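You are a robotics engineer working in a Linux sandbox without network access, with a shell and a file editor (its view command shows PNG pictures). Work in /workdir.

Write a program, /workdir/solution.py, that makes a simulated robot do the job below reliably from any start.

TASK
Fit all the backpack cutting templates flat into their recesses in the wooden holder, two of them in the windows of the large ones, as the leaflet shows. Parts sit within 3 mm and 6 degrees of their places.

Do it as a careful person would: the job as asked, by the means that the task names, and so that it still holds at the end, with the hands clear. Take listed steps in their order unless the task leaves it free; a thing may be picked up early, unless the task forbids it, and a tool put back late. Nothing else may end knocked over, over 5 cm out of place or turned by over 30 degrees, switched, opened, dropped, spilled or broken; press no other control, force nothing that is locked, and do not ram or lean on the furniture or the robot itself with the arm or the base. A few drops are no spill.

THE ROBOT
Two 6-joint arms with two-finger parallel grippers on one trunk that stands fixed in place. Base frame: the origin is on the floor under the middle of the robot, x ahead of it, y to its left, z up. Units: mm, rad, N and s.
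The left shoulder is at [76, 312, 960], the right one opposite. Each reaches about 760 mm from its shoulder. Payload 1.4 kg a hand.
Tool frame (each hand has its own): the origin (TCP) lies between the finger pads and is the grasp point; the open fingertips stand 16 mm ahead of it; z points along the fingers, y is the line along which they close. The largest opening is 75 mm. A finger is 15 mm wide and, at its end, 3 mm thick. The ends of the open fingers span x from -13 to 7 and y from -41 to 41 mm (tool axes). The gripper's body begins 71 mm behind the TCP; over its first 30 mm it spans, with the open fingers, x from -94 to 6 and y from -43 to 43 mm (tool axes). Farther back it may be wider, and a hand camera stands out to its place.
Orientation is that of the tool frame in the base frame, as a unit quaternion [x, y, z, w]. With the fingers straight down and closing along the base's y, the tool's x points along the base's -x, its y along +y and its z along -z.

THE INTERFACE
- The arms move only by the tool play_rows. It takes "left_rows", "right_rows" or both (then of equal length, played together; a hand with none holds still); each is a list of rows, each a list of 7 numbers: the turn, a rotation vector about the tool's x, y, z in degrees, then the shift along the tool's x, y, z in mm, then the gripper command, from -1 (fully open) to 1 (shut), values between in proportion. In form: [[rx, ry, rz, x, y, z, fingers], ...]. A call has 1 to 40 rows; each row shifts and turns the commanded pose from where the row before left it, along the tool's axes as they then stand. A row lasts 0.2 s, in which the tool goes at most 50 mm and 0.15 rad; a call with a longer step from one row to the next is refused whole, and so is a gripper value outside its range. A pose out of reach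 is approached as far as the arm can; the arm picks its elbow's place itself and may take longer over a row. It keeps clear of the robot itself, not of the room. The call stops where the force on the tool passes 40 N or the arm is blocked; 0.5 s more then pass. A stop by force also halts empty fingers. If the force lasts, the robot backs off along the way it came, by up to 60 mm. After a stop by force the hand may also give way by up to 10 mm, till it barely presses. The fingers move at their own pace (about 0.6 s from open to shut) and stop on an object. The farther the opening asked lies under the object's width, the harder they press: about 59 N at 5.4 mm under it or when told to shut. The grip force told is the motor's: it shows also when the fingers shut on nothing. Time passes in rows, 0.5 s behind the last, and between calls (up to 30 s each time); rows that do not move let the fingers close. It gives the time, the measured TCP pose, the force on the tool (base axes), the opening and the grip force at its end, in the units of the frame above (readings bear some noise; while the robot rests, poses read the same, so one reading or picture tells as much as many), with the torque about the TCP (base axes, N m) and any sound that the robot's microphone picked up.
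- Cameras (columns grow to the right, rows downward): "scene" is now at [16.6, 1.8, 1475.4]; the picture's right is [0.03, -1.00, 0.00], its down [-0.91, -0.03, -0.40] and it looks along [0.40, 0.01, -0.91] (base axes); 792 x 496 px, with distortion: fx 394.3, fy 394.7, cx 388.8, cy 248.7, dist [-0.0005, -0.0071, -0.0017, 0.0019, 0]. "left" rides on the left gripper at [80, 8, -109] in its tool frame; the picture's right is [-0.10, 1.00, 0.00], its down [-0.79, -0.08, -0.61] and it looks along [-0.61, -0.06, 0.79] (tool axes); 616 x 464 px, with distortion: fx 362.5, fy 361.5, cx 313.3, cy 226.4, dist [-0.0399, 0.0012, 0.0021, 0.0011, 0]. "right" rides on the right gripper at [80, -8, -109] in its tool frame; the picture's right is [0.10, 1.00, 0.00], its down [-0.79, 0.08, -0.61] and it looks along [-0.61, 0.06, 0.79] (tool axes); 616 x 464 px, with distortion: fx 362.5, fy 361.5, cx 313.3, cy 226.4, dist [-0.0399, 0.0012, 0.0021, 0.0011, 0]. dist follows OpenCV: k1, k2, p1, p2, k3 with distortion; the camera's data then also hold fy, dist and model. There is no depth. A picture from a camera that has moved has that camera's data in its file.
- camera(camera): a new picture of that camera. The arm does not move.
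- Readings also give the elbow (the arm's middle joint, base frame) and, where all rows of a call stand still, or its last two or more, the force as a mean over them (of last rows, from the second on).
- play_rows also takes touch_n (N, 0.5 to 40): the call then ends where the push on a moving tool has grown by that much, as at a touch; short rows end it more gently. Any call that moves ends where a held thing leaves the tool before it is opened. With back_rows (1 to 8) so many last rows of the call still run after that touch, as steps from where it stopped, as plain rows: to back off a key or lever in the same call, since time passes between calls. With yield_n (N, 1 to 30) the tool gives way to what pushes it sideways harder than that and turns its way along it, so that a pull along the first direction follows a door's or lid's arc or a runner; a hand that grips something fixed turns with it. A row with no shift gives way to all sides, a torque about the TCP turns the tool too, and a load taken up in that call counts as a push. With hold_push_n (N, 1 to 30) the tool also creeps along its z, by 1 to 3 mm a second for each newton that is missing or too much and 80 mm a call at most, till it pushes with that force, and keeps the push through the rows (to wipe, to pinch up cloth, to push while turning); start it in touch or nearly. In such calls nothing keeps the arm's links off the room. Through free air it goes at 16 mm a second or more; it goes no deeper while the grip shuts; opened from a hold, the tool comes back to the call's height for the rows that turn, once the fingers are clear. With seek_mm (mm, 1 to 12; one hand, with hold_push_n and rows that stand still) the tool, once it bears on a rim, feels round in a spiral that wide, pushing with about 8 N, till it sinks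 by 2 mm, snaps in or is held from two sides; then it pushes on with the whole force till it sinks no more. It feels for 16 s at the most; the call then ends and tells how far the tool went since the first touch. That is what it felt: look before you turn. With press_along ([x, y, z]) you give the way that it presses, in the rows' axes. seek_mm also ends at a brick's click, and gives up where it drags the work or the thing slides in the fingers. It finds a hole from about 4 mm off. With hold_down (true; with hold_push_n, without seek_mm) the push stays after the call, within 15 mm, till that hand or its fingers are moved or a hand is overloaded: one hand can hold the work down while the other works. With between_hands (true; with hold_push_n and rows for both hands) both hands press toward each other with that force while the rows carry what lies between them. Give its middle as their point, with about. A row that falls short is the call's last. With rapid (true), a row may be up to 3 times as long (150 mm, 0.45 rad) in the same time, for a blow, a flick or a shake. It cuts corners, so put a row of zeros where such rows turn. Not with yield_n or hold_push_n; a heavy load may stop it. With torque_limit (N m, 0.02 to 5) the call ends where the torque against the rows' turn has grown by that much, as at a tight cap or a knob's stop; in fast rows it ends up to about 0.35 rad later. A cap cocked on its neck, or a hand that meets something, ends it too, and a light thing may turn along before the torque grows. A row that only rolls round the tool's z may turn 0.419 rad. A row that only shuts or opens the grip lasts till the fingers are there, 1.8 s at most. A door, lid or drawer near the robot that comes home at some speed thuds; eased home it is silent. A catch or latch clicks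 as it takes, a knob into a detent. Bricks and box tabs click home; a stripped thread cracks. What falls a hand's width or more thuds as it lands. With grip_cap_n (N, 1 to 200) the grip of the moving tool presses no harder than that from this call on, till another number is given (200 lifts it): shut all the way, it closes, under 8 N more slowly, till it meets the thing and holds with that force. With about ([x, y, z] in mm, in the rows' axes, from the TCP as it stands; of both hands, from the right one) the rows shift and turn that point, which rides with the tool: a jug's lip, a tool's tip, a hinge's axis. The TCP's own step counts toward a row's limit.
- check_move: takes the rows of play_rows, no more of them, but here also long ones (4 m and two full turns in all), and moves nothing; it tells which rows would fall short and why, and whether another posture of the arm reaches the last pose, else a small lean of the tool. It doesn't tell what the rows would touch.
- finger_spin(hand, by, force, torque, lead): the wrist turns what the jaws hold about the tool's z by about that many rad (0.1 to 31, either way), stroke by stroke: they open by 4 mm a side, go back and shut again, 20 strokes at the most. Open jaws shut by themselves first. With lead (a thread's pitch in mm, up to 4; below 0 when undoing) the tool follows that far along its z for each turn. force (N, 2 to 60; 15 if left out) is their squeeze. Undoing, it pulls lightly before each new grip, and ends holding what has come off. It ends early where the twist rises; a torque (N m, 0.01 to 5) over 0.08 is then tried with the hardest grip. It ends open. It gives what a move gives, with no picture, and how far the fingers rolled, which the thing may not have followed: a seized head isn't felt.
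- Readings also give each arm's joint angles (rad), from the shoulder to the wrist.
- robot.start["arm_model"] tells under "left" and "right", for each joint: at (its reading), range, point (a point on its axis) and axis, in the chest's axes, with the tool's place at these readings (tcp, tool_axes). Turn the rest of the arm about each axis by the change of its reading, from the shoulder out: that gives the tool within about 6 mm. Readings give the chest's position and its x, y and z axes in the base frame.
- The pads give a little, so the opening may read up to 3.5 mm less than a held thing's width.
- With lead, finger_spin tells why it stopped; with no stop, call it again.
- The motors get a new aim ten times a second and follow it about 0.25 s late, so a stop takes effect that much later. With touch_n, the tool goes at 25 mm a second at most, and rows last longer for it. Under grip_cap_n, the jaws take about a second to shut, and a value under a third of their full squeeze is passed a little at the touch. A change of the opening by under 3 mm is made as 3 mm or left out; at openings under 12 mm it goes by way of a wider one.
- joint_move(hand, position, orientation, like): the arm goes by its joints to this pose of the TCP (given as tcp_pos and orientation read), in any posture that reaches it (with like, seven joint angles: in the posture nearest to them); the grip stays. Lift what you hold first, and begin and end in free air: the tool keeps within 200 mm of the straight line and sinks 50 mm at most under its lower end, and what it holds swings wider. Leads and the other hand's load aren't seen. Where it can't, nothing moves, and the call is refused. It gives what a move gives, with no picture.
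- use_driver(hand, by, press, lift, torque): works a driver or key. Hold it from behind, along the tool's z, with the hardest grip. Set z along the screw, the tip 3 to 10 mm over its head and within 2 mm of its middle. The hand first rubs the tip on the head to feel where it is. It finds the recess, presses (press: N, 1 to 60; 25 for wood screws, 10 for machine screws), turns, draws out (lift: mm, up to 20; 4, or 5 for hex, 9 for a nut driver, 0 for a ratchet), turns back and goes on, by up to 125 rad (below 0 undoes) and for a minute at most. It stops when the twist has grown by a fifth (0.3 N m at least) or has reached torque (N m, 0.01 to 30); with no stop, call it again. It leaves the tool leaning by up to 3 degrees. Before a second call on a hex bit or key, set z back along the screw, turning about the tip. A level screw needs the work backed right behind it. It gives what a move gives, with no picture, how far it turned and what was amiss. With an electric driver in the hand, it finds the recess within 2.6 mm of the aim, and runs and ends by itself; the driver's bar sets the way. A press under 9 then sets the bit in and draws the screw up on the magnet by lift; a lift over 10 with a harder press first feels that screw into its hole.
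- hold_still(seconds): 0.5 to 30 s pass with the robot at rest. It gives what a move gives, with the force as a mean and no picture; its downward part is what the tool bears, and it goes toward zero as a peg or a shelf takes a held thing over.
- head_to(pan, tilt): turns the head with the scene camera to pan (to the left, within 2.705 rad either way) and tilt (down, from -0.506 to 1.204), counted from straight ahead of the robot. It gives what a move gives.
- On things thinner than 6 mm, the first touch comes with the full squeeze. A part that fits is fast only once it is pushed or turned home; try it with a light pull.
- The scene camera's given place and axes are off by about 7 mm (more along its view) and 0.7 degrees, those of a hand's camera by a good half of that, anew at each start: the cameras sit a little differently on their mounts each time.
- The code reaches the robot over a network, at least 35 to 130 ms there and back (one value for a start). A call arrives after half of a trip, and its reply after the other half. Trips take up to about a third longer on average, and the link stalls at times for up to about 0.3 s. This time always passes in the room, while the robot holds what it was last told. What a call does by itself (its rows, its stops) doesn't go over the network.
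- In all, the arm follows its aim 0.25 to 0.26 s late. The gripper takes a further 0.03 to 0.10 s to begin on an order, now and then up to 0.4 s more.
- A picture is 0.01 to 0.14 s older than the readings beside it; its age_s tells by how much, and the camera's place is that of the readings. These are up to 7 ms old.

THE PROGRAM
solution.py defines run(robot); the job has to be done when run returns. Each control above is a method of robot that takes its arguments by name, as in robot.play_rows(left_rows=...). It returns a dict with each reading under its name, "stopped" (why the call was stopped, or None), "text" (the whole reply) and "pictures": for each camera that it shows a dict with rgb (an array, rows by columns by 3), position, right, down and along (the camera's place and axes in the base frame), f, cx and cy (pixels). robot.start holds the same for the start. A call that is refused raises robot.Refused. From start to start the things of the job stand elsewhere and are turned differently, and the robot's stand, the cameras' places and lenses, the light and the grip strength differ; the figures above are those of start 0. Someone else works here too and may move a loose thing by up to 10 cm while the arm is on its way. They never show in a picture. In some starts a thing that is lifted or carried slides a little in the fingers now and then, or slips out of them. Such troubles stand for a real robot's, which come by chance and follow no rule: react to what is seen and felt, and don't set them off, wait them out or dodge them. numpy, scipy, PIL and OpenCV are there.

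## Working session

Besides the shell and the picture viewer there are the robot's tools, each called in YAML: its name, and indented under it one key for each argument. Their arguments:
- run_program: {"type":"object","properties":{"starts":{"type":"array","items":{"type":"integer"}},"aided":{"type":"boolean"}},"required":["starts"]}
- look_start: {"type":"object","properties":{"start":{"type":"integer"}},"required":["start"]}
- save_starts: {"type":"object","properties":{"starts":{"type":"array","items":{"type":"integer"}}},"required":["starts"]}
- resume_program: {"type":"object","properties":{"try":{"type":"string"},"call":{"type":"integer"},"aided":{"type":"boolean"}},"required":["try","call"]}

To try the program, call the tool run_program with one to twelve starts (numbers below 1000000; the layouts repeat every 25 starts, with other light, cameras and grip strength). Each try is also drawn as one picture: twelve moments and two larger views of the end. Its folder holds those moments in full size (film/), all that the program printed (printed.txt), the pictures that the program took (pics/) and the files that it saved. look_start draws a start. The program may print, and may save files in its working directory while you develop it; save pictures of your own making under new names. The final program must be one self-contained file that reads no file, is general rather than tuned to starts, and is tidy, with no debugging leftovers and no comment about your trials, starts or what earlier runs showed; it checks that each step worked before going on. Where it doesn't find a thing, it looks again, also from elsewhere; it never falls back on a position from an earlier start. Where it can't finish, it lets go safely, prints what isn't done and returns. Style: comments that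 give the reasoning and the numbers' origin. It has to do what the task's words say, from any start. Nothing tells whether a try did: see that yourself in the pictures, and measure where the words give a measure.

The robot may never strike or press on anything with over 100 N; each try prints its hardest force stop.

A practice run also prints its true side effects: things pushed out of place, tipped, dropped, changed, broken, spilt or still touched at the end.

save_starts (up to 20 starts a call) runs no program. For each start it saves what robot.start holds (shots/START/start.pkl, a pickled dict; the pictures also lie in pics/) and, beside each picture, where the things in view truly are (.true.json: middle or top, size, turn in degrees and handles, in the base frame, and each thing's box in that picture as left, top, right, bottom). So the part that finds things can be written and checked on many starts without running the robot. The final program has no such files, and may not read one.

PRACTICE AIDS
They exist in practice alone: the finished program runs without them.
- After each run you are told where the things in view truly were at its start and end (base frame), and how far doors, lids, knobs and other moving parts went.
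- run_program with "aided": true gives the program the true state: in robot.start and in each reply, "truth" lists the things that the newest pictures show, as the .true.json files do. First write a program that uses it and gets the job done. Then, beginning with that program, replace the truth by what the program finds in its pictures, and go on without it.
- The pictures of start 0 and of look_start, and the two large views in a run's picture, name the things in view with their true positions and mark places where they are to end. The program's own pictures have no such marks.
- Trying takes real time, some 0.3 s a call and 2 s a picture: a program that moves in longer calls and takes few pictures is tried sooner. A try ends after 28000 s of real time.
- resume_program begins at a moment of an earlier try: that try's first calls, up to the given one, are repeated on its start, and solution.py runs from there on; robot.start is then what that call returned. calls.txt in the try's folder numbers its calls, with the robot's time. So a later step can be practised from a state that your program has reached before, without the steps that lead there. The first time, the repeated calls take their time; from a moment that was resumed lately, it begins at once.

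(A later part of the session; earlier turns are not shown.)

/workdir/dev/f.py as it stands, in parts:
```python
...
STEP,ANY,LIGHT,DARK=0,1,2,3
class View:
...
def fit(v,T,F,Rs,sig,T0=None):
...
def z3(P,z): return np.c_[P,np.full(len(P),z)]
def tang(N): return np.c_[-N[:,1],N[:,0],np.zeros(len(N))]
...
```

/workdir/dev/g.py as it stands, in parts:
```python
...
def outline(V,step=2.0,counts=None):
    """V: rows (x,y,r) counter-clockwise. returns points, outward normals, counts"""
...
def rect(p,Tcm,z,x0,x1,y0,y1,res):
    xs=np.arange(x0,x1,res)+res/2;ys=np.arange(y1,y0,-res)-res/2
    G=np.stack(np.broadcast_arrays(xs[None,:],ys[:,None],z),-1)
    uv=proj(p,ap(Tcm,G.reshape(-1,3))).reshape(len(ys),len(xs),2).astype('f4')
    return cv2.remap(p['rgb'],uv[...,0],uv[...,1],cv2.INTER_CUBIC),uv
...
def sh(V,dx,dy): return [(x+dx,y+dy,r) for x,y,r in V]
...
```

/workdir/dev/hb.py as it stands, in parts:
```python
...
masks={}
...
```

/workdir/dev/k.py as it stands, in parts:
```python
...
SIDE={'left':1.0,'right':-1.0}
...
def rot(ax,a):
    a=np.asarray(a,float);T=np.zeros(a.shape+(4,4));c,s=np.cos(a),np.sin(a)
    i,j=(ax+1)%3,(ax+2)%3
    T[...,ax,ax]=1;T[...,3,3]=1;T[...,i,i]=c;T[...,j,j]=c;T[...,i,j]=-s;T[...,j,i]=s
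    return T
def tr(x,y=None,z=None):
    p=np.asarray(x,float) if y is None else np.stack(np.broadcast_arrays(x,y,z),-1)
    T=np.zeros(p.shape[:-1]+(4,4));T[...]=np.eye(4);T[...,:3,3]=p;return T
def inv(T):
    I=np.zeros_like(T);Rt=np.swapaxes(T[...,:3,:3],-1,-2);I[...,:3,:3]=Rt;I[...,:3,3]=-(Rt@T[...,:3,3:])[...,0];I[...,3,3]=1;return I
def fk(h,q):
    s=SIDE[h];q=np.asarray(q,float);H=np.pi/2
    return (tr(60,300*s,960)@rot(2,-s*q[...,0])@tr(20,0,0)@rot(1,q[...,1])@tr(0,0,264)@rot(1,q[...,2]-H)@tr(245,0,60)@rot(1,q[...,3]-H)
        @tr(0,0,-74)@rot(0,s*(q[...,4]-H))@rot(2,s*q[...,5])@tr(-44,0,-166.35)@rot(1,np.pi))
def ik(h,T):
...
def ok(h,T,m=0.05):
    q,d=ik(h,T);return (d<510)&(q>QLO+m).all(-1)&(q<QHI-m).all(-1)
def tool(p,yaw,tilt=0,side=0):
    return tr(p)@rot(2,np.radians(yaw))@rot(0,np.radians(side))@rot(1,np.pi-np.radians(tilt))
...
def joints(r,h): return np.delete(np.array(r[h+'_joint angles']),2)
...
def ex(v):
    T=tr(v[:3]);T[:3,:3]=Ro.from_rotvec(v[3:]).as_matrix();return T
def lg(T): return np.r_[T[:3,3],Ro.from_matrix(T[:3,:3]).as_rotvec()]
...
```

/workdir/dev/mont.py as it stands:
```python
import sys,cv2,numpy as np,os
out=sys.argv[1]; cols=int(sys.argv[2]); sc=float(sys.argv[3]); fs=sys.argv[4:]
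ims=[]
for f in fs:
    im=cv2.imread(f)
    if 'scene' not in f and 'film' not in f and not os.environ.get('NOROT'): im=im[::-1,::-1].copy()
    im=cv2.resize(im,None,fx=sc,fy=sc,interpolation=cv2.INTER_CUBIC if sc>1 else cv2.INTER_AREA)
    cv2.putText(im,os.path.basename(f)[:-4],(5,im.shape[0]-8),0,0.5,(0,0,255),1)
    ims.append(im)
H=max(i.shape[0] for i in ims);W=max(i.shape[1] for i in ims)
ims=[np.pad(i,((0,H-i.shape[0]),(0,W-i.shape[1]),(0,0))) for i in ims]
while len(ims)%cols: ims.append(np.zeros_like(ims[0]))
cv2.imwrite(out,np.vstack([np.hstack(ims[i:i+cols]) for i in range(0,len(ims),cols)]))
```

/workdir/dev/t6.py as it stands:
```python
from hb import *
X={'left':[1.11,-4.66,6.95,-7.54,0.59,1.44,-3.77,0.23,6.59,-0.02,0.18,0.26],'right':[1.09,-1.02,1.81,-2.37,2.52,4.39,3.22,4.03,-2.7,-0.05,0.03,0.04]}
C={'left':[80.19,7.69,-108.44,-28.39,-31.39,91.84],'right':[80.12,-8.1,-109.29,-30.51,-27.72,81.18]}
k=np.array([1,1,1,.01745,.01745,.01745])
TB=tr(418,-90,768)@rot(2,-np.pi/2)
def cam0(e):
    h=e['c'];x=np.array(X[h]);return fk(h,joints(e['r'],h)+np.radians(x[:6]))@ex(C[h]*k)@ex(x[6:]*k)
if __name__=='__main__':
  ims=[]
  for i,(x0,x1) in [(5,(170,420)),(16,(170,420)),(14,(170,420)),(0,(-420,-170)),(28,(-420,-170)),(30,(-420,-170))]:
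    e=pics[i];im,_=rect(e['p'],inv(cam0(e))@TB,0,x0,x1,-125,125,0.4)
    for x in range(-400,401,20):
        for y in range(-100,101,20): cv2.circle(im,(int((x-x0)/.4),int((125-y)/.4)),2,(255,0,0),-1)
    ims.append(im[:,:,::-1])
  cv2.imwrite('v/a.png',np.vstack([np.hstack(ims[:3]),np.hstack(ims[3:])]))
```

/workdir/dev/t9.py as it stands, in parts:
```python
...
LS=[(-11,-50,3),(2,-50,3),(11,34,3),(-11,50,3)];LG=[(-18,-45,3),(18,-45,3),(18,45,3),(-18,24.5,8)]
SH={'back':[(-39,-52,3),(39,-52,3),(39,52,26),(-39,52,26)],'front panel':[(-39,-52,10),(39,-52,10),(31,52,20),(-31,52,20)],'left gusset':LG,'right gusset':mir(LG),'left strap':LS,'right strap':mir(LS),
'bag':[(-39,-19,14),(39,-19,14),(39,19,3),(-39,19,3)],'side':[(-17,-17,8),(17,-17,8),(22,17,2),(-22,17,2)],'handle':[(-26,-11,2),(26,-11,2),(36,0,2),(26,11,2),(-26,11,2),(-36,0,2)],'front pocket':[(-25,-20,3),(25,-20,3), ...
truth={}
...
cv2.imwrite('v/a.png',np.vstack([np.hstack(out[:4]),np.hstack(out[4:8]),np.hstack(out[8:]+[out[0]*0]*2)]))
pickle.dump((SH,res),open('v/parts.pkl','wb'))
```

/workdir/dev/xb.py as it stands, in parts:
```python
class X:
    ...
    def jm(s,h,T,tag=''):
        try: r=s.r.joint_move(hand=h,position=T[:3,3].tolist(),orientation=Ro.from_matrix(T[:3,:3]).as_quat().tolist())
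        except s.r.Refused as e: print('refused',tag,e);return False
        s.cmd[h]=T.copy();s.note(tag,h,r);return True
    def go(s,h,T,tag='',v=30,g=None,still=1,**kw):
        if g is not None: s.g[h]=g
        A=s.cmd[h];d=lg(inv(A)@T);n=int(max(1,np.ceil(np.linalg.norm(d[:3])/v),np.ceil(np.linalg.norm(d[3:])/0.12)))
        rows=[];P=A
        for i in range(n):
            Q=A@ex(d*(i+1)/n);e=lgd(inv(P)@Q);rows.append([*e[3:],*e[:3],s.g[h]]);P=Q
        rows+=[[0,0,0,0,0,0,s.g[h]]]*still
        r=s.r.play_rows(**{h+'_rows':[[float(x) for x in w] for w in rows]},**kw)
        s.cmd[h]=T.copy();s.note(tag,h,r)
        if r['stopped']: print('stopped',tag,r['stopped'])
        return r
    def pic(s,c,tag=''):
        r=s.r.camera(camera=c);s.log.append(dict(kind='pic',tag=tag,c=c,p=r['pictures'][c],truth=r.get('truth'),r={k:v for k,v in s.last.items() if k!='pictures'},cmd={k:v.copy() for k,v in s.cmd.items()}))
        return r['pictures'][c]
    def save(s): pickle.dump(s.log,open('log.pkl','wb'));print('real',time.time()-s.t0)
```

View /workdir/v/a.png

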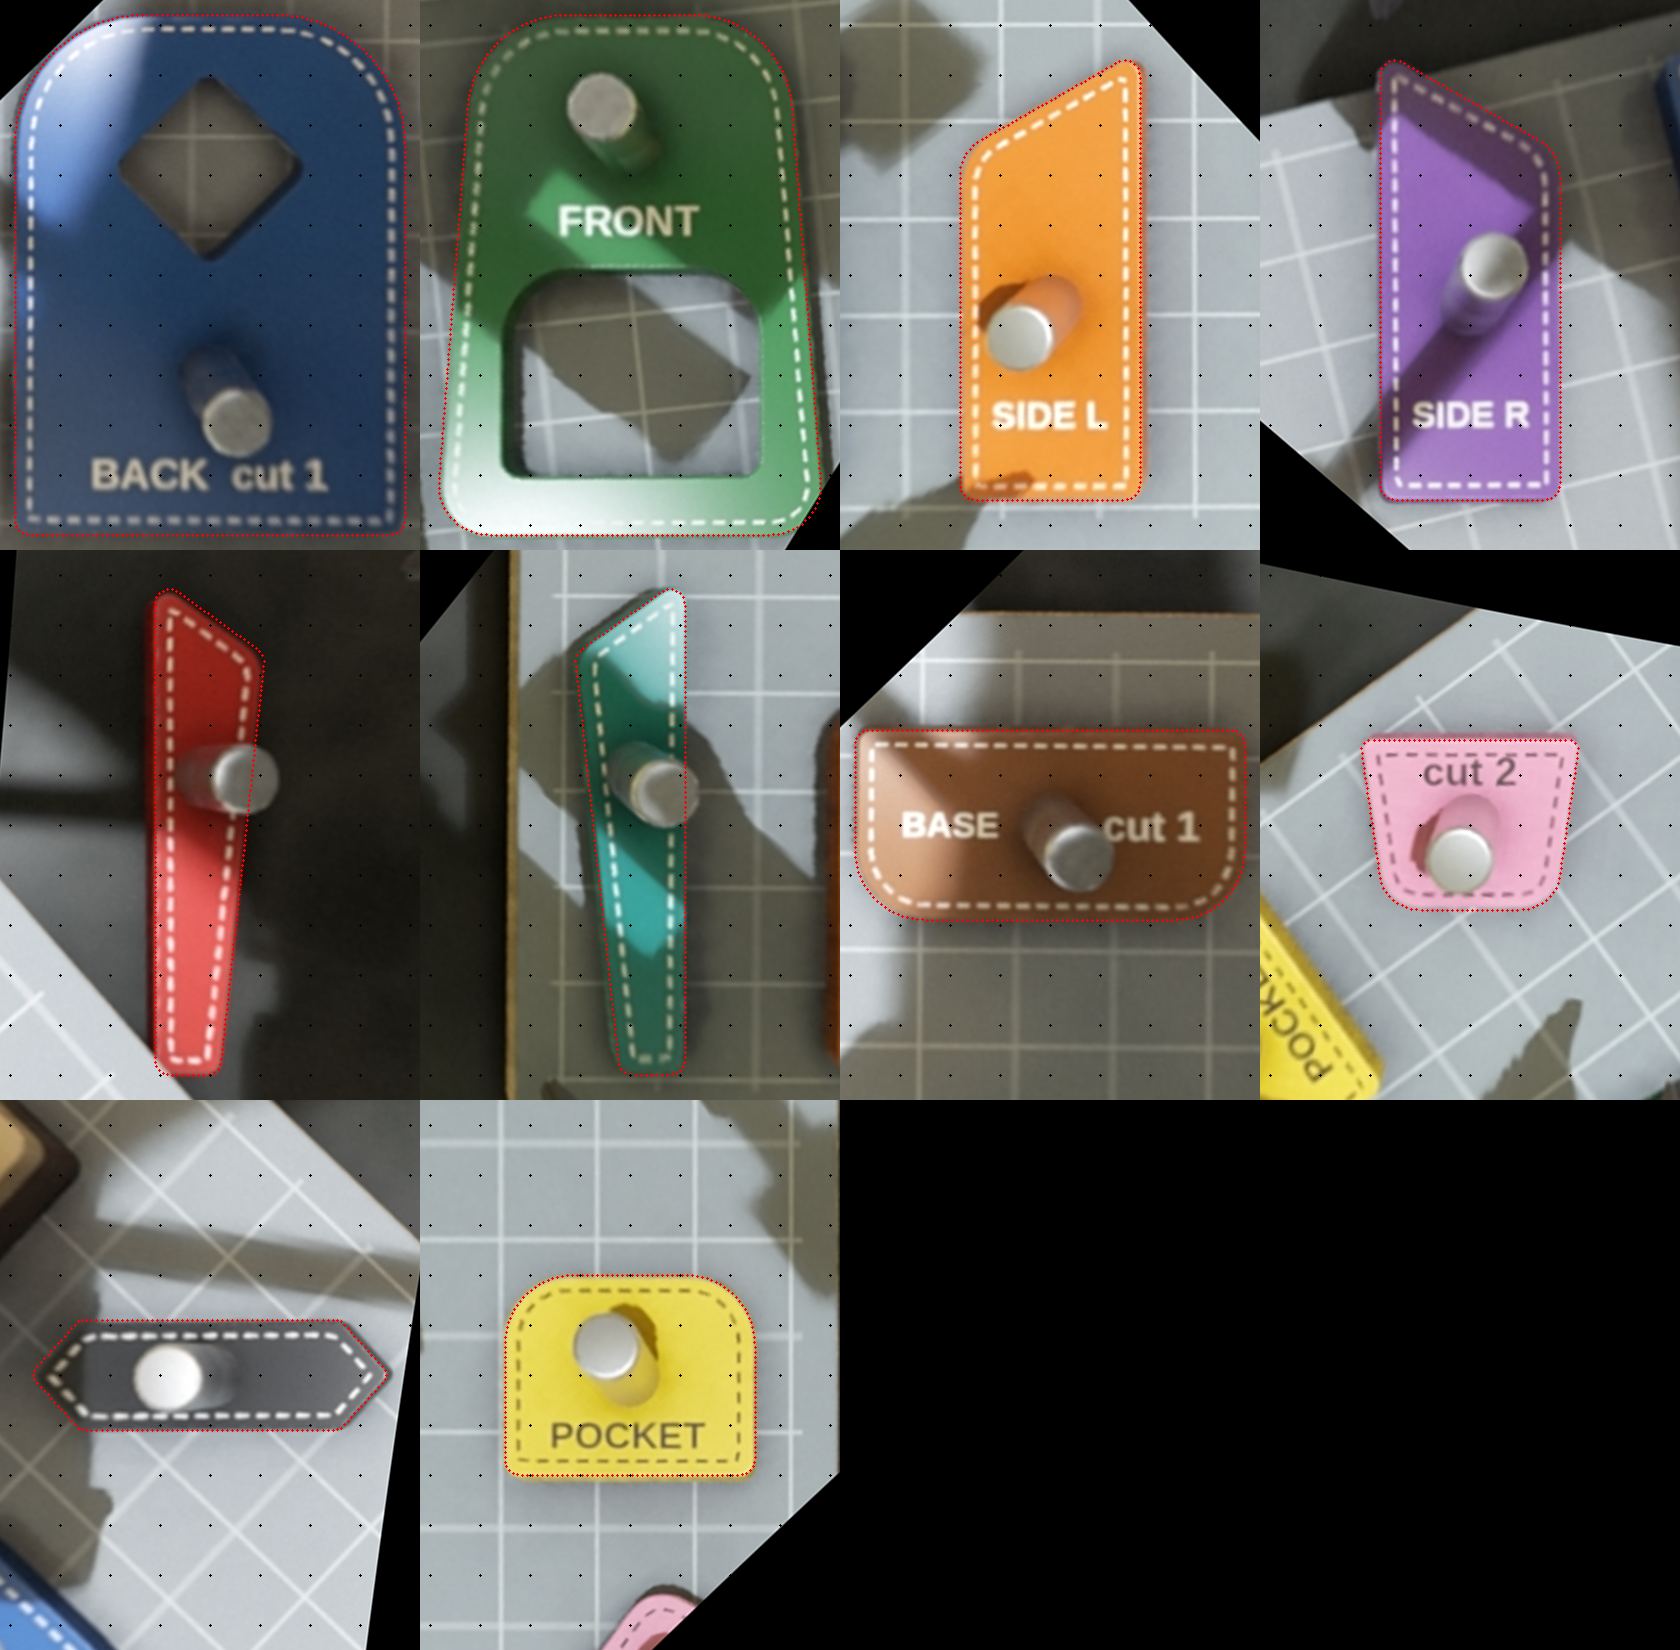

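```bash
cd /workdir; cat > dev/t10.py <<'E'
from t6 import *
from f import *
SH,res=pickle.load(open('v/parts.pkl','rb'))
def inset(V,d):
    V=np.array(V,float);P=V[:,:2];e=np.roll(P,-1,0)-P;e/=np.linalg.norm(e,axis=1)[:,None];n1=np.c_[e[:,1],-e[:,0]];n0=np.roll(n1,1,0)
    return np.c_[P-d*(n0+n1)/(1+(n0*n1).sum(1))[:,None],np.maximum(V[:,2]-d,0.01)]
KN={'back':(0,-20),'front panel':(0,27),'left gusset':(0,-6),'right gusset':(0,-6),'left strap':(-1,10),'right strap':(1,10),'bag':(0,0),'side':(0,-1),'handle':(0,0),'front pocket':(0,0)}
WIN={'back':sh([(0,-19,3),(19,0,3),(0,19,3),(-19,0,3)],0,22),'front panel':sh([(-25.7,-20.7,3.7),(25.7,-20.7,3.7),(25.7,20.7,14.7),(-25.7,20.7,14.7)],0,-20)}
for name,V in SH.items():
    p,n,cs=outline(inset(V,3),0.7);kd=DARK if name in('side','front pocket') else LIGHT
    F=lambda c:(z3(p,6),tang(n),np.full(len(p),kd),np.ones(len(p)))
    a=np.linspace(0,2*np.pi,40,endpoint=False);c=np.c_[np.cos(a),np.sin(a)]
    print(name)
    for e,T0 in res[name][:3]:
        v=View(e['p'],masks[e['c']])
        T,sc,m=fit(v,T0[None],F,[3,2,2],[2,2,2,1e-4,1e-4,.03])
        px=np.linalg.norm(m['J'][0,:,:2],axis=1);seg=np.repeat(np.arange(len(cs)),cs);ok_=(m['w'][0]*m['st'][0]>.5)
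        off=[np.median((m['d'][0]/px*np.sign((m['J'][0,:,:2]*n).sum(1)))[ok_&(seg==i)]) if (ok_&(seg==i)).sum()>2 else np.nan for i in range(len(cs))]
        G=tr(*KN[name],24);Fk=lambda _:(z3(6*c,0),tang(c),np.full(40,ANY),np.ones(40))
        Tk,sk,mk=fit(v,np.array([T[0]@G@tr(i,j,0) for i in(-2,0,2) for j in(-2,0,2)]),Fk,[5,4,3,2,2],[4,4,1e-3,1e-4,1e-4,1e-4]);b=sk.argmax()
        rad=6+np.median(mk['d'][b]/(mk['J'][b,:,:2]*c).sum(1))
        o=''
        if name in WIN:
            wp,wn,wc=outline(WIN[name],1);Tw,sw,mw=fit(v,T,lambda _:(z3(wp,6),tang(wn),np.full(len(wp),ANY),np.ones(len(wp))),[3,2,2],[2,2,1e-3,1e-4,1e-4,1e-4])
            o=f"win {lg(inv(T[0])@Tw[0])[:2]} {np.median(mw['d'][0]/(mw['J'][0,:,:2]*wn).sum(1)):.2f}"
        print('  ',sc.round(2),'dz',lg(inv(T0)@T[0])[2].round(2),np.array(off),'knob',(inv(T[0])@Tk[b])[:2,3],rad.round(2),sk[b].round(2),'cam',inv(T[0])[:3,3].round(0),o)
E
time python3 dev/t10.py
```

```text
back
   [0.93] dz 0.32 [  nan -0.     nan  0.01 -0.05  0.09 -0.08  0.01] knob [ -0.45 -19.69] 6.16 0.71 cam [-47.  61. 171.] win [-0.24  0.24] -0.29
   [0.94] dz 0.26 [  nan  0.01   nan  0.01 -0.04  0.12 -0.09  0.12] knob [  0.72 -19.83] 5.03 0.75 cam [137.  36. 157.] win [0.6  0.12] -0.53
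   [0.79] dz 0.04 [  nan -0.12   nan  0.02 -0.09  0.19 -0.08  0.06] knob [  0.59 -19.07] 5.96 0.81 cam [153. 156. 158.] win [ 0.61 -0.67] 0.21
front panel
   [0.8] dz 0.5 [ 1.1   0.03 -0.08  0.   -0.09  0.1  -0.04 -0.01] knob [ 0.2  25.72] 6.06 0.72 cam [ 52. -46. 180.] win [0.08 0.4 ] 0.05
   [0.96] dz 0.13 [  nan  0.01 -0.08  0.05 -0.03  0.05 -0.11  0.04] knob [-0.34 25.62] 6.03 0.77 cam [-44. -55. 180.] win [-0.18 -0.69] -0.03
   [0.87] dz 0.33 [-0.09  0.02   nan -0.01 -0.05  0.1  -0.04 -0.05] knob [ 0.53 25.83] 5.91 0.84 cam [137. -32. 171.] win [0.76 0.55] -0.92
left gusset
   [0.91] dz 0.87 [  nan  0.03   nan -0.01   nan  0.02 -0.55 -0.01] knob [ 0.48 -5.9 ] 6.0 0.78 cam [ 54.  47. 168.] 
   [0.87] dz 0.77 [  nan  0.08   nan -0.04   nan  0.09 -0.51 -0.05] knob [-0.42 -5.94] 6.09 0.77 cam [-47.  50. 171.] 
   [0.81] dz 0.43 [  nan  0.03   nan -0.06   nan  0.03   nan -0.02] knob [-0.75 -6.2 ] 5.66 0.54 cam [-108.   49.  170.] 
right gusset
   [0.88] dz 0.55 [-0.51  0.15   nan -0.02   nan  0.02   nan -0.05] knob [ 0.08 -6.49] 5.88 0.74 cam [-35. -65. 157.] 
   [0.9] dz 0.46 [-0.59  0.1    nan -0.04   nan  0.03   nan -0.03] knob [ 0.57 -6.01] 6.05 0.64 cam [ 60. -49. 157.] 
   [0.76] dz -0.23 [-1.39  0.09   nan -0.03   nan  0.03   nan -0.06] knob [-0.64 -6.81] 6.03 0.7 cam [-129. -165.  152.] 
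left strap
   [0.87] dz -1.12 [  nan -0.01   nan -0.     nan  0.     nan  0.  ] knob [-1.43  9.95] 6.1 0.69 cam [-69.  15. 164.] 
   [0.8] dz 0.52 [  nan -0.13   nan  0.03   nan -0.     nan  0.02] knob [-0.8  10.01] 5.89 0.65 cam [  4.  63. 169.] 
   [0.88] dz -0.4 [  nan -0.04   nan -0.     nan  0.     nan -0.  ] knob [-1.8   9.86] 5.95 0.84 cam [-102.   54.  250.] 
right strap
   [0.83] dz 0.37 [  nan -0.01   nan -0.     nan  0.09   nan -0.  ] knob [ 0.55 10.01] 6.08 0.66 cam [-48.  44. 170.] 
   [0.84] dz 0.32 [  nan -0.01   nan  0.01   nan -0.21   nan  0.01] knob [ 1.3  10.62] 6.12 0.74 cam [ 30. 152. 172.] 
   [0.92] dz 0.48 [  nan -0.     nan  0.01   nan -0.02   nan -0.  ] knob [0.35 6.5 ] 5.09 0.44 cam [114.  42. 169.] 
bag
   [0.93] dz 0.19 [-0.09  0.02 -0.07  0.04   nan -0.     nan  0.03] knob [-0.39 -0.01] 6.02 0.72 cam [-45.  49. 160.] 
   [0.91] dz -0.09 [-0.05  0.01 -0.11  0.04   nan -0.01   nan  0.04] knob [-0.05  0.5 ] 5.88 0.65 cam [ 50.  42. 158.] 
   [0.96] dz -0.63 [-0.09  0.04 -0.13  0.03   nan  0.     nan  0.02] knob [0.43 0.07] 5.91 0.8 cam [ 62.  59. 232.] 
side
   [0.71] dz -0.37 [-0.03  0.   -0.03  0.03   nan -0.01   nan  0.02] knob [ 0.14 -0.02] 5.97 0.69 cam [ 18.  61. 167.] 
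   [0.73] dz -0.14 [-0.09  0.01 -0.04  0.01   nan -0.01   nan  0.01] knob [-0.58 -0.07] 5.94 0.67 cam [-64.   8. 174.] 
   [0.62] dz -0.22 [-0.05  0.05 -0.04 -0.04   nan  0.01   nan -0.02] knob [ 0.19 -0.49] 5.83 0.59 cam [-70.   7. 244.] 
handle
   [0.91] dz 0.09 [  nan  0.01   nan  0.01   nan -0.06   nan  0.01   nan  0.     nan -0.04] knob [ 0.36 -0.08] 5.95 0.7 cam [ 67.   4. 159.] 
   [0.84] dz -0.25 [  nan  0.     nan  0.07   nan -0.03   nan -0.     nan  0.     nan -0.02] knob [-0.3   0.44] 6.16 0.64 cam [  4.  76. 162.] 
   [0.84] dz -0.51 [  nan -0.01   nan  0.06   nan -0.     nan  0.01   nan -0.01   nan  0.03] knob [ 0.64 -0.71] 5.93 0.71 cam [168. -72. 232.] 
front pocket
   [0.69] dz 0.59 [  nan  0.02   nan -0.03  0.17 -0.04  0.16 -0.04] knob [ 0.39 -0.38] 5.97 0.69 cam [ 37. -50. 166.] 
   [0.67] dz 0.96 [  nan  0.     nan -0.02  0.15 -0.04  0.17 -0.02] knob [0.13 0.15] 5.92 0.67 cam [ 39.  47. 172.] 
   [0.71] dz 0.95 [  nan  0.     nan -0.01  0.13 -0.04  0.21 -0.04] knob [0.7  0.01] 5.87 0.61 cam [ 55. -13. 243.] 
real	0m1.088s
user	0m1.211s
sys	0m0.080s
```

```bash
cd /workdir; python3 - <<'E'
s=open('dev/xb.py').read()
s=s.replace("""        A=s.cmd[h];d=lg(inv(A)@T);n=int(max(1,np.ceil(np.linalg.norm(d[:3])/v),np.ceil(np.linalg.norm(d[3:])/0.12)))
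        rows=[];P=A
        for i in range(n):
            Q=A@ex(d*(i+1)/n);""","""        A=s.cmd[h];qa,qb=ik(h,A)[0],ik(h,T)[0];n=int(max(1,np.ceil(np.linalg.norm(A[:3,3]-T[:3,3])/v),np.ceil(abs(qa-qb).max()/0.1)))
        rows=[];P=A
        for i in range(n):
            Q=fk(h,qa+(qb-qa)*(i+1)/n);Q[:3,3]=A[:3,3]+(T[:3,3]-A[:3,3])*(i+1)/n;""")
open('dev/xb.py','w').write(s)
E
cat > dev/e3.py <<'E'

def run(robot):
    x=X(robot)
    x.jm('right',tool([380,-300,900],0));x.jm('left',tool([380,300,900],0))
    x.go('left',tool([400,130,920],-70,25));x.pic('left','cal')
    for z in (860,):
      for yaw in (0,-60,90,150):
        T=tr(400,-110,z)@rot(2,np.radians(yaw))@tr(-44,0,0)@rot(1,np.pi);print(ok('right',T))
        if not ok('right',T): continue
        x.go('right',T,g=-1 if yaw in(90,) else 0.68,still=3);x.pic('left',f'y{yaw}');x.pic('scene',f'y{yaw}');x.pic('right',f'y{yaw}')
    x.go('right',tr(400,-110,900)@tr(-44,0,0)@rot(1,np.pi));
    for T in [tool([360,120,900],-85,45),tool([300,120,960],-75,35),tool([440,130,960],-85,35)]:
        print(ok('left',T))
        if ok('left',T): x.go('left',T,still=2);x.pic('left','side')
    x.save()
E
cat dev/k.py dev/xb.py dev/e3.py > solution.py
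```

```text
(no output)
```

run_program:
  starts: [10]
  aided: true

```text
start 10: the program crashed; ended at 2 s after 3 calls; force stops 0; side effects: none; picture: runs/006_start10/film.png
truly, at the start (base frame, mm): back panel template middle [464.0, 142.0, 780.0], turned 90.0 degrees; front panel template middle [464.0, -322.0, 780.0], turned -96.0 degrees; left gusset template middle [469.0, -408.0, 780.0], turned 90.0 degrees; right gusset template middle [482.0, 229.0, 780.0], turned -104.0 degrees; left strap template middle [400.0, 348.0, 762.0], turned 49.0 degrees; right strap template middle [465.0, -468.0, 780.0], turned 90.0 degrees; bag floor template middle [350.0, 245.0, 780.0], turned 90.0 degrees; side pocket template middle [342.0, -325.0, 780.0], turned 54.0 degrees; handle template middle [356.0, 136.0, 780.0], turned 134.0 degrees; front pocket template middle [350.0, -390.0, 780.0], turned 180.0 degrees; lash patch template middle [324.0, -526.0, 760.0], turned 19.0 degrees
truly, at the end (base frame, mm): back panel template middle [464.0, 142.0, 780.0], turned 90.0 degrees; front panel template middle [464.0, -322.0, 780.0], turned -96.0 degrees; left gusset template middle [469.0, -408.0, 780.0], turned 90.0 degrees; right gusset template middle [482.0, 229.0, 780.0], turned -104.0 degrees; left strap template middle [400.0, 348.0, 762.0], turned 49.0 degrees; right strap template middle [465.0, -468.0, 780.0], turned 90.0 degrees; bag floor template middle [350.0, 245.0, 780.0], turned 90.0 degrees; side pocket template middle [342.0, -325.0, 780.0], turned 54.0 degrees; handle template middle [356.0, 136.0, 780.0], turned 134.0 degrees; front pocket template middle [350.0, -390.0, 780.0], turned 180.0 degrees;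 lash patch template middle [324.0, -526.0, 760.0], turned 19.0 degrees; template holder middle [432.0, -90.0, 777.0], turned -90.0 degrees; grey project board middle [418.0, -90.0, 759.0], turned -90.0 degrees; leaflet middle [631.0, -125.0, 883.0], turned -90.0 degrees; narrow cloth offcut middle [715.0, 171.0, 751.0], its own corners [[645.0, 225.0, 751.0], [699.0, 122.0, 752.0], [782.0, 151.0, 750.0], [784.0, 205.0, 762.0]], 100% lying open; small card sheet middle [757.0, 345.0, 750.0], its own corners [[625.0, 470.0, 750.0], [684.0, 179.0, 750.0], [890.0, 221.0, 751.0], [831.0, 512.0, 750.0]], 100% lying open
Traceback (most recent call last):
  File "solution.py", line 78, in run
    x.go('left',tool([400,130,920],-70,25));x.pic('left','cal')
    ~~~~^^^^^^^^^^^^^^^^^^^^^^^^^^^^^^^^^^^
  File "solution.py", line 66, in go
    r=s.r.play_rows(**{h+'_rows':[[float(x) for x in w] for w in rows]},**kw)
Refused: row 1 steps farther than a row can; nothing moved
```

```bash
cd /workdir; sed -i 's|np.ceil(abs(qa-qb).max()/0.1)|np.ceil(abs(qa-qb).max()/0.07),np.ceil(np.linalg.norm(lg(inv(A)@T)[3:])/0.1)|' dev/xb.py; cat dev/k.py dev/xb.py dev/e3.py > solution.py
```

```text
(no output)
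```

run_program:
  starts: [10]

```text
start 10: the program crashed; ended at 14 s after 13 calls; force stops 0; side effects: none; picture: runs/007_start10/film.png
truly, at the start (base frame, mm): back panel template middle [464.0, 142.0, 780.0], turned 90.0 degrees; front panel template middle [464.0, -322.0, 780.0], turned -96.0 degrees; left gusset template middle [469.0, -408.0, 780.0], turned 90.0 degrees; right gusset template middle [482.0, 229.0, 780.0], turned -104.0 degrees; left strap template middle [400.0, 348.0, 762.0], turned 49.0 degrees; right strap template middle [465.0, -468.0, 780.0], turned 90.0 degrees; bag floor template middle [350.0, 245.0, 780.0], turned 90.0 degrees; side pocket template middle [342.0, -325.0, 780.0], turned 54.0 degrees; handle template middle [356.0, 136.0, 780.0], turned 134.0 degrees; front pocket template middle [350.0, -390.0, 780.0], turned 180.0 degrees; lash patch template middle [324.0, -526.0, 760.0], turned 19.0 degrees
truly, at the end (base frame, mm): back panel template middle [464.0, 142.0, 780.0], turned 90.0 degrees; front panel template middle [464.0, -322.0, 780.0], turned -96.0 degrees; left gusset template middle [469.0, -408.0, 780.0], turned 90.0 degrees; right gusset template middle [482.0, 229.0, 780.0], turned -104.0 degrees; left strap template middle [400.0, 348.0, 762.0], turned 49.0 degrees; right strap template middle [465.0, -468.0, 780.0], turned 90.0 degrees; bag floor template middle [350.0, 245.0, 780.0], turned 90.0 degrees; side pocket template middle [342.0, -325.0, 780.0], turned 54.0 degrees; handle template middle [356.0, 136.0, 780.0], turned 134.0 degrees; front pocket template middle [350.0, -390.0, 780.0], turned 180.0 degrees; lash patch template middle [324.0, -526.0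, 760.0], turned 19.0 degrees; template holder middle [432.0, -90.0, 777.0], turned -90.0 degrees; grey project board middle [418.0, -90.0, 759.0], turned -90.0 degrees; leaflet middle [631.0, -125.0, 883.0], turned -90.0 degrees; narrow cloth offcut middle [715.0, 171.0, 751.0], its own corners [[645.0, 225.0, 751.0], [699.0, 122.0, 752.0], [782.0, 151.0, 750.0], [784.0, 205.0, 762.0]], 100% lying open; curl of ravelled yarn middle [753.0, 196.0, 755.0], its own corners [[754.0, 209.0, 753.0], [740.0, 196.0, 751.0], [749.0, 186.0, 755.0], [771.0, 194.0, 760.0]], 100% lying open
True
True
True
Traceback (most recent call last):
  File "solution.py", line 83, in run
    x.go('right',T,g=-1 if yaw in(90,) else 0.68,still=3);x.pic('left',f'y{yaw}');x.pic('scene',f'y{yaw}');x.pic('right',f'y{yaw}')
    ~~~~^^^^^^^^^^^^^^^^^^^^^^^^^^^^^^^^^^^^^^^^^^^^^^^^^
  File "solution.py", line 66, in go
    r=s.r.play_rows(**{h+'_rows':[[float(x) for x in w] for w in rows]},**kw)
Refused: the rows must be a list of 1 to 40 entries
```

```bash
cd /workdir; python3 - <<'E'
s=open('dev/xb.py').read()
s=s.replace("""        r=s.r.play_rows(**{h+'_rows':[[float(x) for x in w] for w in rows]},**kw)
""","""        for i in range(0,len(rows),40): r=s.r.play_rows(**{h+'_rows':[[float(x) for x in w] for w in rows[i:i+40]]},**kw)
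""")
open('dev/xb.py','w').write(s)
E
cat dev/k.py dev/xb.py dev/e3.py > solution.py
```

```text
(no output)
```

run_program:
  starts: [10]
  aided: true

```text
start 10: the program ran to its end; ended at 36 s after 24 calls; force stops 0; side effects: none; picture: runs/008_start10/film.png
truly, at the start (base frame, mm): back panel template middle [464.0, 142.0, 780.0], turned 90.0 degrees; front panel template middle [464.0, -322.0, 780.0], turned -96.0 degrees; left gusset template middle [469.0, -408.0, 780.0], turned 90.0 degrees; right gusset template middle [482.0, 229.0, 780.0], turned -104.0 degrees; left strap template middle [400.0, 348.0, 762.0], turned 49.0 degrees; right strap template middle [465.0, -468.0, 780.0], turned 90.0 degrees; bag floor template middle [350.0, 245.0, 780.0], turned 90.0 degrees; side pocket template middle [342.0, -325.0, 780.0], turned 54.0 degrees; handle template middle [356.0, 136.0, 780.0], turned 134.0 degrees; front pocket template middle [350.0, -390.0, 780.0], turned 180.0 degrees; lash patch template middle [324.0, -526.0, 760.0], turned 19.0 degrees
truly, at the end (base frame, mm): back panel template middle [464.0, 142.0, 780.0], turned 90.0 degrees; front panel template middle [464.0, -322.0, 780.0], turned -96.0 degrees; left gusset template middle [469.0, -408.0, 780.0], turned 90.0 degrees; right gusset template middle [482.0, 229.0, 780.0], turned -104.0 degrees; left strap template middle [400.0, 348.0, 762.0], turned 49.0 degrees; right strap template middle [465.0, -468.0, 780.0], turned 90.0 degrees; bag floor template middle [350.0, 245.0, 780.0], turned 90.0 degrees; side pocket template middle [342.0, -325.0, 780.0], turned 54.0 degrees; handle template middle [356.0, 136.0, 780.0], turned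 134.0 degrees; front pocket template middle [350.0, -390.0, 780.0], turned 180.0 degrees; template holder middle [432.0, -90.0, 777.0], turned -90.0 degrees; grey project board middle [418.0, -90.0, 759.0], turned -90.0 degrees; leaflet middle [631.0, -125.0, 883.0], turned -90.0 degrees; narrow cloth offcut middle [715.0, 171.0, 751.0], its own corners [[645.0, 225.0, 751.0], [699.0, 122.0, 752.0], [782.0, 151.0, 750.0], [784.0, 205.0, 762.0]], 100% lying open; large cloth offcut middle [815.0, 123.0, 754.0], its own corners [[769.0, 204.0, 761.0], [730.0, 99.0, 753.0], [883.0, 13.0, 752.0], [892.0, 160.0, 751.0]], 100% lying open; small card sheet middle [757.0, 345.0, 750.0], its own corners [[625.0, 470.0, 750.0], [684.0, 179.0, 750.0], [890.0, 221.0, 751.0], [831.0, 512.0, 750.0]], 100% lying open
True
True
True
False
True
True
True
real 52.565937995910645
```

```bash
cd /workdir; cat > dev/dump.py <<'E'
import sys,pickle,cv2,os,shutil
log=pickle.load(open(sys.argv[1]+'/log.pkl','rb'));d=sys.argv[2];shutil.rmtree(d,ignore_errors=True);os.makedirs(d)
for i,e in enumerate([e for e in log if e['kind']=='pic']): cv2.imwrite(f"{d}/{i:02d}_{e['c']}_{e['tag']}.png",e['p']['rgb'][:,:,::-1])
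E
python3 dev/dump.py runs/008_start10 v/e3; ls v/e3; python3 dev/mont.py v/a.png 3 1 v/e3/*left_[ys]* v/e3/*scene*; python3 -c "
import cv2
im=cv2.imread('/workdir/v/a.png');cv2.imwrite('/workdir/v/a.png',(255*(im/255.)**.65).astype('u1')[:,:])"
```

```text
00_left_cal.png
01_left_y0.png
02_scene_y0.png
03_right_y0.png
04_left_y-60.png
05_scene_y-60.png
06_right_y-60.png
07_left_y90.png
08_scene_y90.png
09_right_y90.png
10_left_side.png
11_left_side.png
12_left_side.png
```

View /workdir/v/a.png

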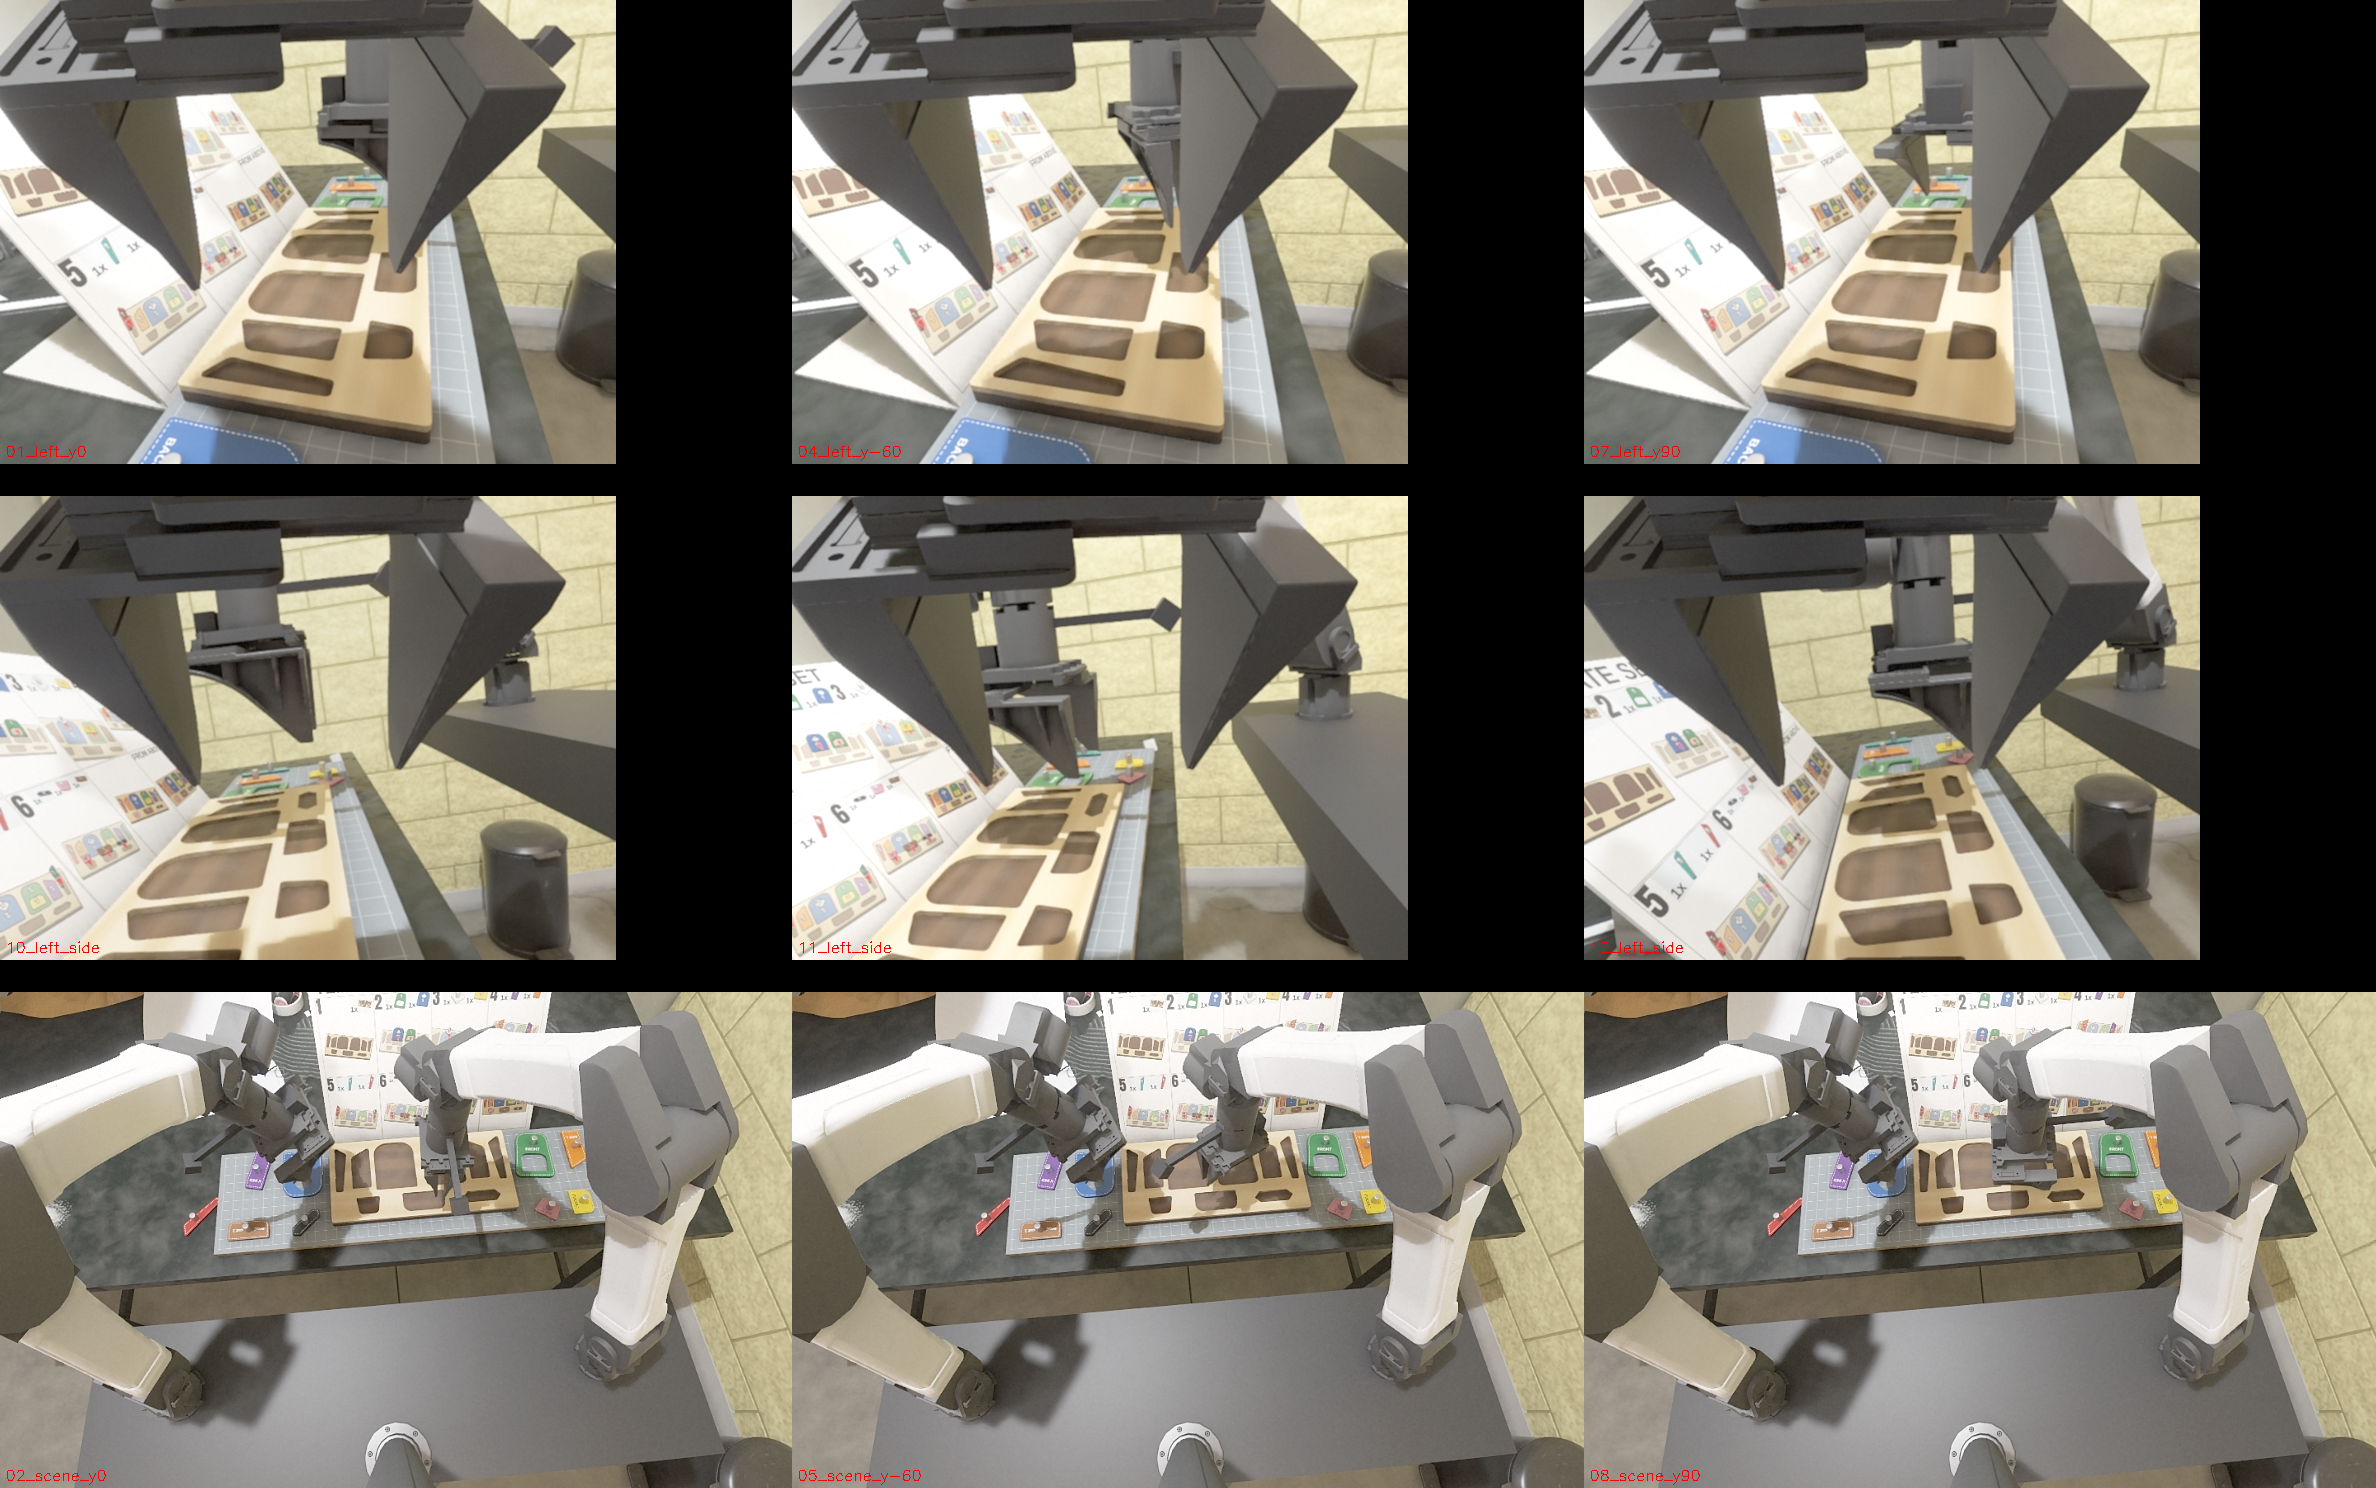

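```bash
cd /workdir; cat > dev/t11.py <<'E'
from f import *
k=np.array([1,1,1,.01745,.01745,.01745])
X={'left':[-0.09,0.23,0.63,-5.45,0.02,0.2,-1.79,1.63,3.41,-0.09,0.07,0.1,-21.12,0.18,-0.93,0.05,-0.88,0.02],'right':[0.63,0.8,-0.45,-1.51,2.29,4.22,2.85,2.16,-0.19,-0.11,0.03,-0.,-8.51,-1.11,1.36,-0.02,-0.45,0.16]}
C={'left':[80.19,7.69,-108.44,-28.39,-31.39,91.84],'right':[80.12,-8.1,-109.29,-30.51,-27.72,81.18]}
def toolT(r,h):
    x=np.array(X[h]);B=tr(60,300*SIDE[h],960);return B@ex(x[12:]*k)@inv(B)@fk(h,joints(r,h)+np.radians(x[:6]))
def mount(h): return ex(C[h]*k)@ex(np.array(X[h][6:12])*k)
log=[e for e in pickle.load(open('runs/008_start10/log.pkl','rb')) if e['kind']=='pic']
out=[]
for i,y,x0,x1,z0,z1,res in [(10,38,-110,30,-100,30,.2),(11,38,-110,30,-100,30,.2),(11,0,-110,130,-200,30,.4)]:
    e=log[i];T=inv(toolT(e['r'],'left')@mount('left'))@toolT(e['r'],'right')@tr(0,y,0)@rot(0,-np.pi/2)
    im,_=rect(e['p'],T,0,x0,x1,-z1,-z0,res);im=(255*(im/255.)**.6).astype('u1')
    for x in range(-100,x1,10):
        for z in range(z0,z1,10): cv2.circle(im,(int((x-x0)/res),int((z-z0)/res)),3 if x%50==0 and z%50==0 else 1,(255,0,0) if x or z else (0,255,0),-1)
    out.append(np.pad(im[:650,:,::-1],((0,650-min(650,len(im))),(0,0),(0,0))))
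cv2.imwrite('v/a.png',np.hstack(out))
for h in SIDE: print(mount(h))
E
python3 dev/t11.py
```

```text
[[  -0.1    -0.79   -0.61   77.01]
 [   1.     -0.08   -0.06    5.58]
 [  -0.     -0.61    0.79 -106.74]
 [   0.      0.      0.      1.  ]]
[[   0.1    -0.79   -0.61   78.81]
 [   1.      0.08    0.06   -5.11]
 [  -0.     -0.61    0.79 -110.76]
 [   0.      0.      0.      1.  ]]
```

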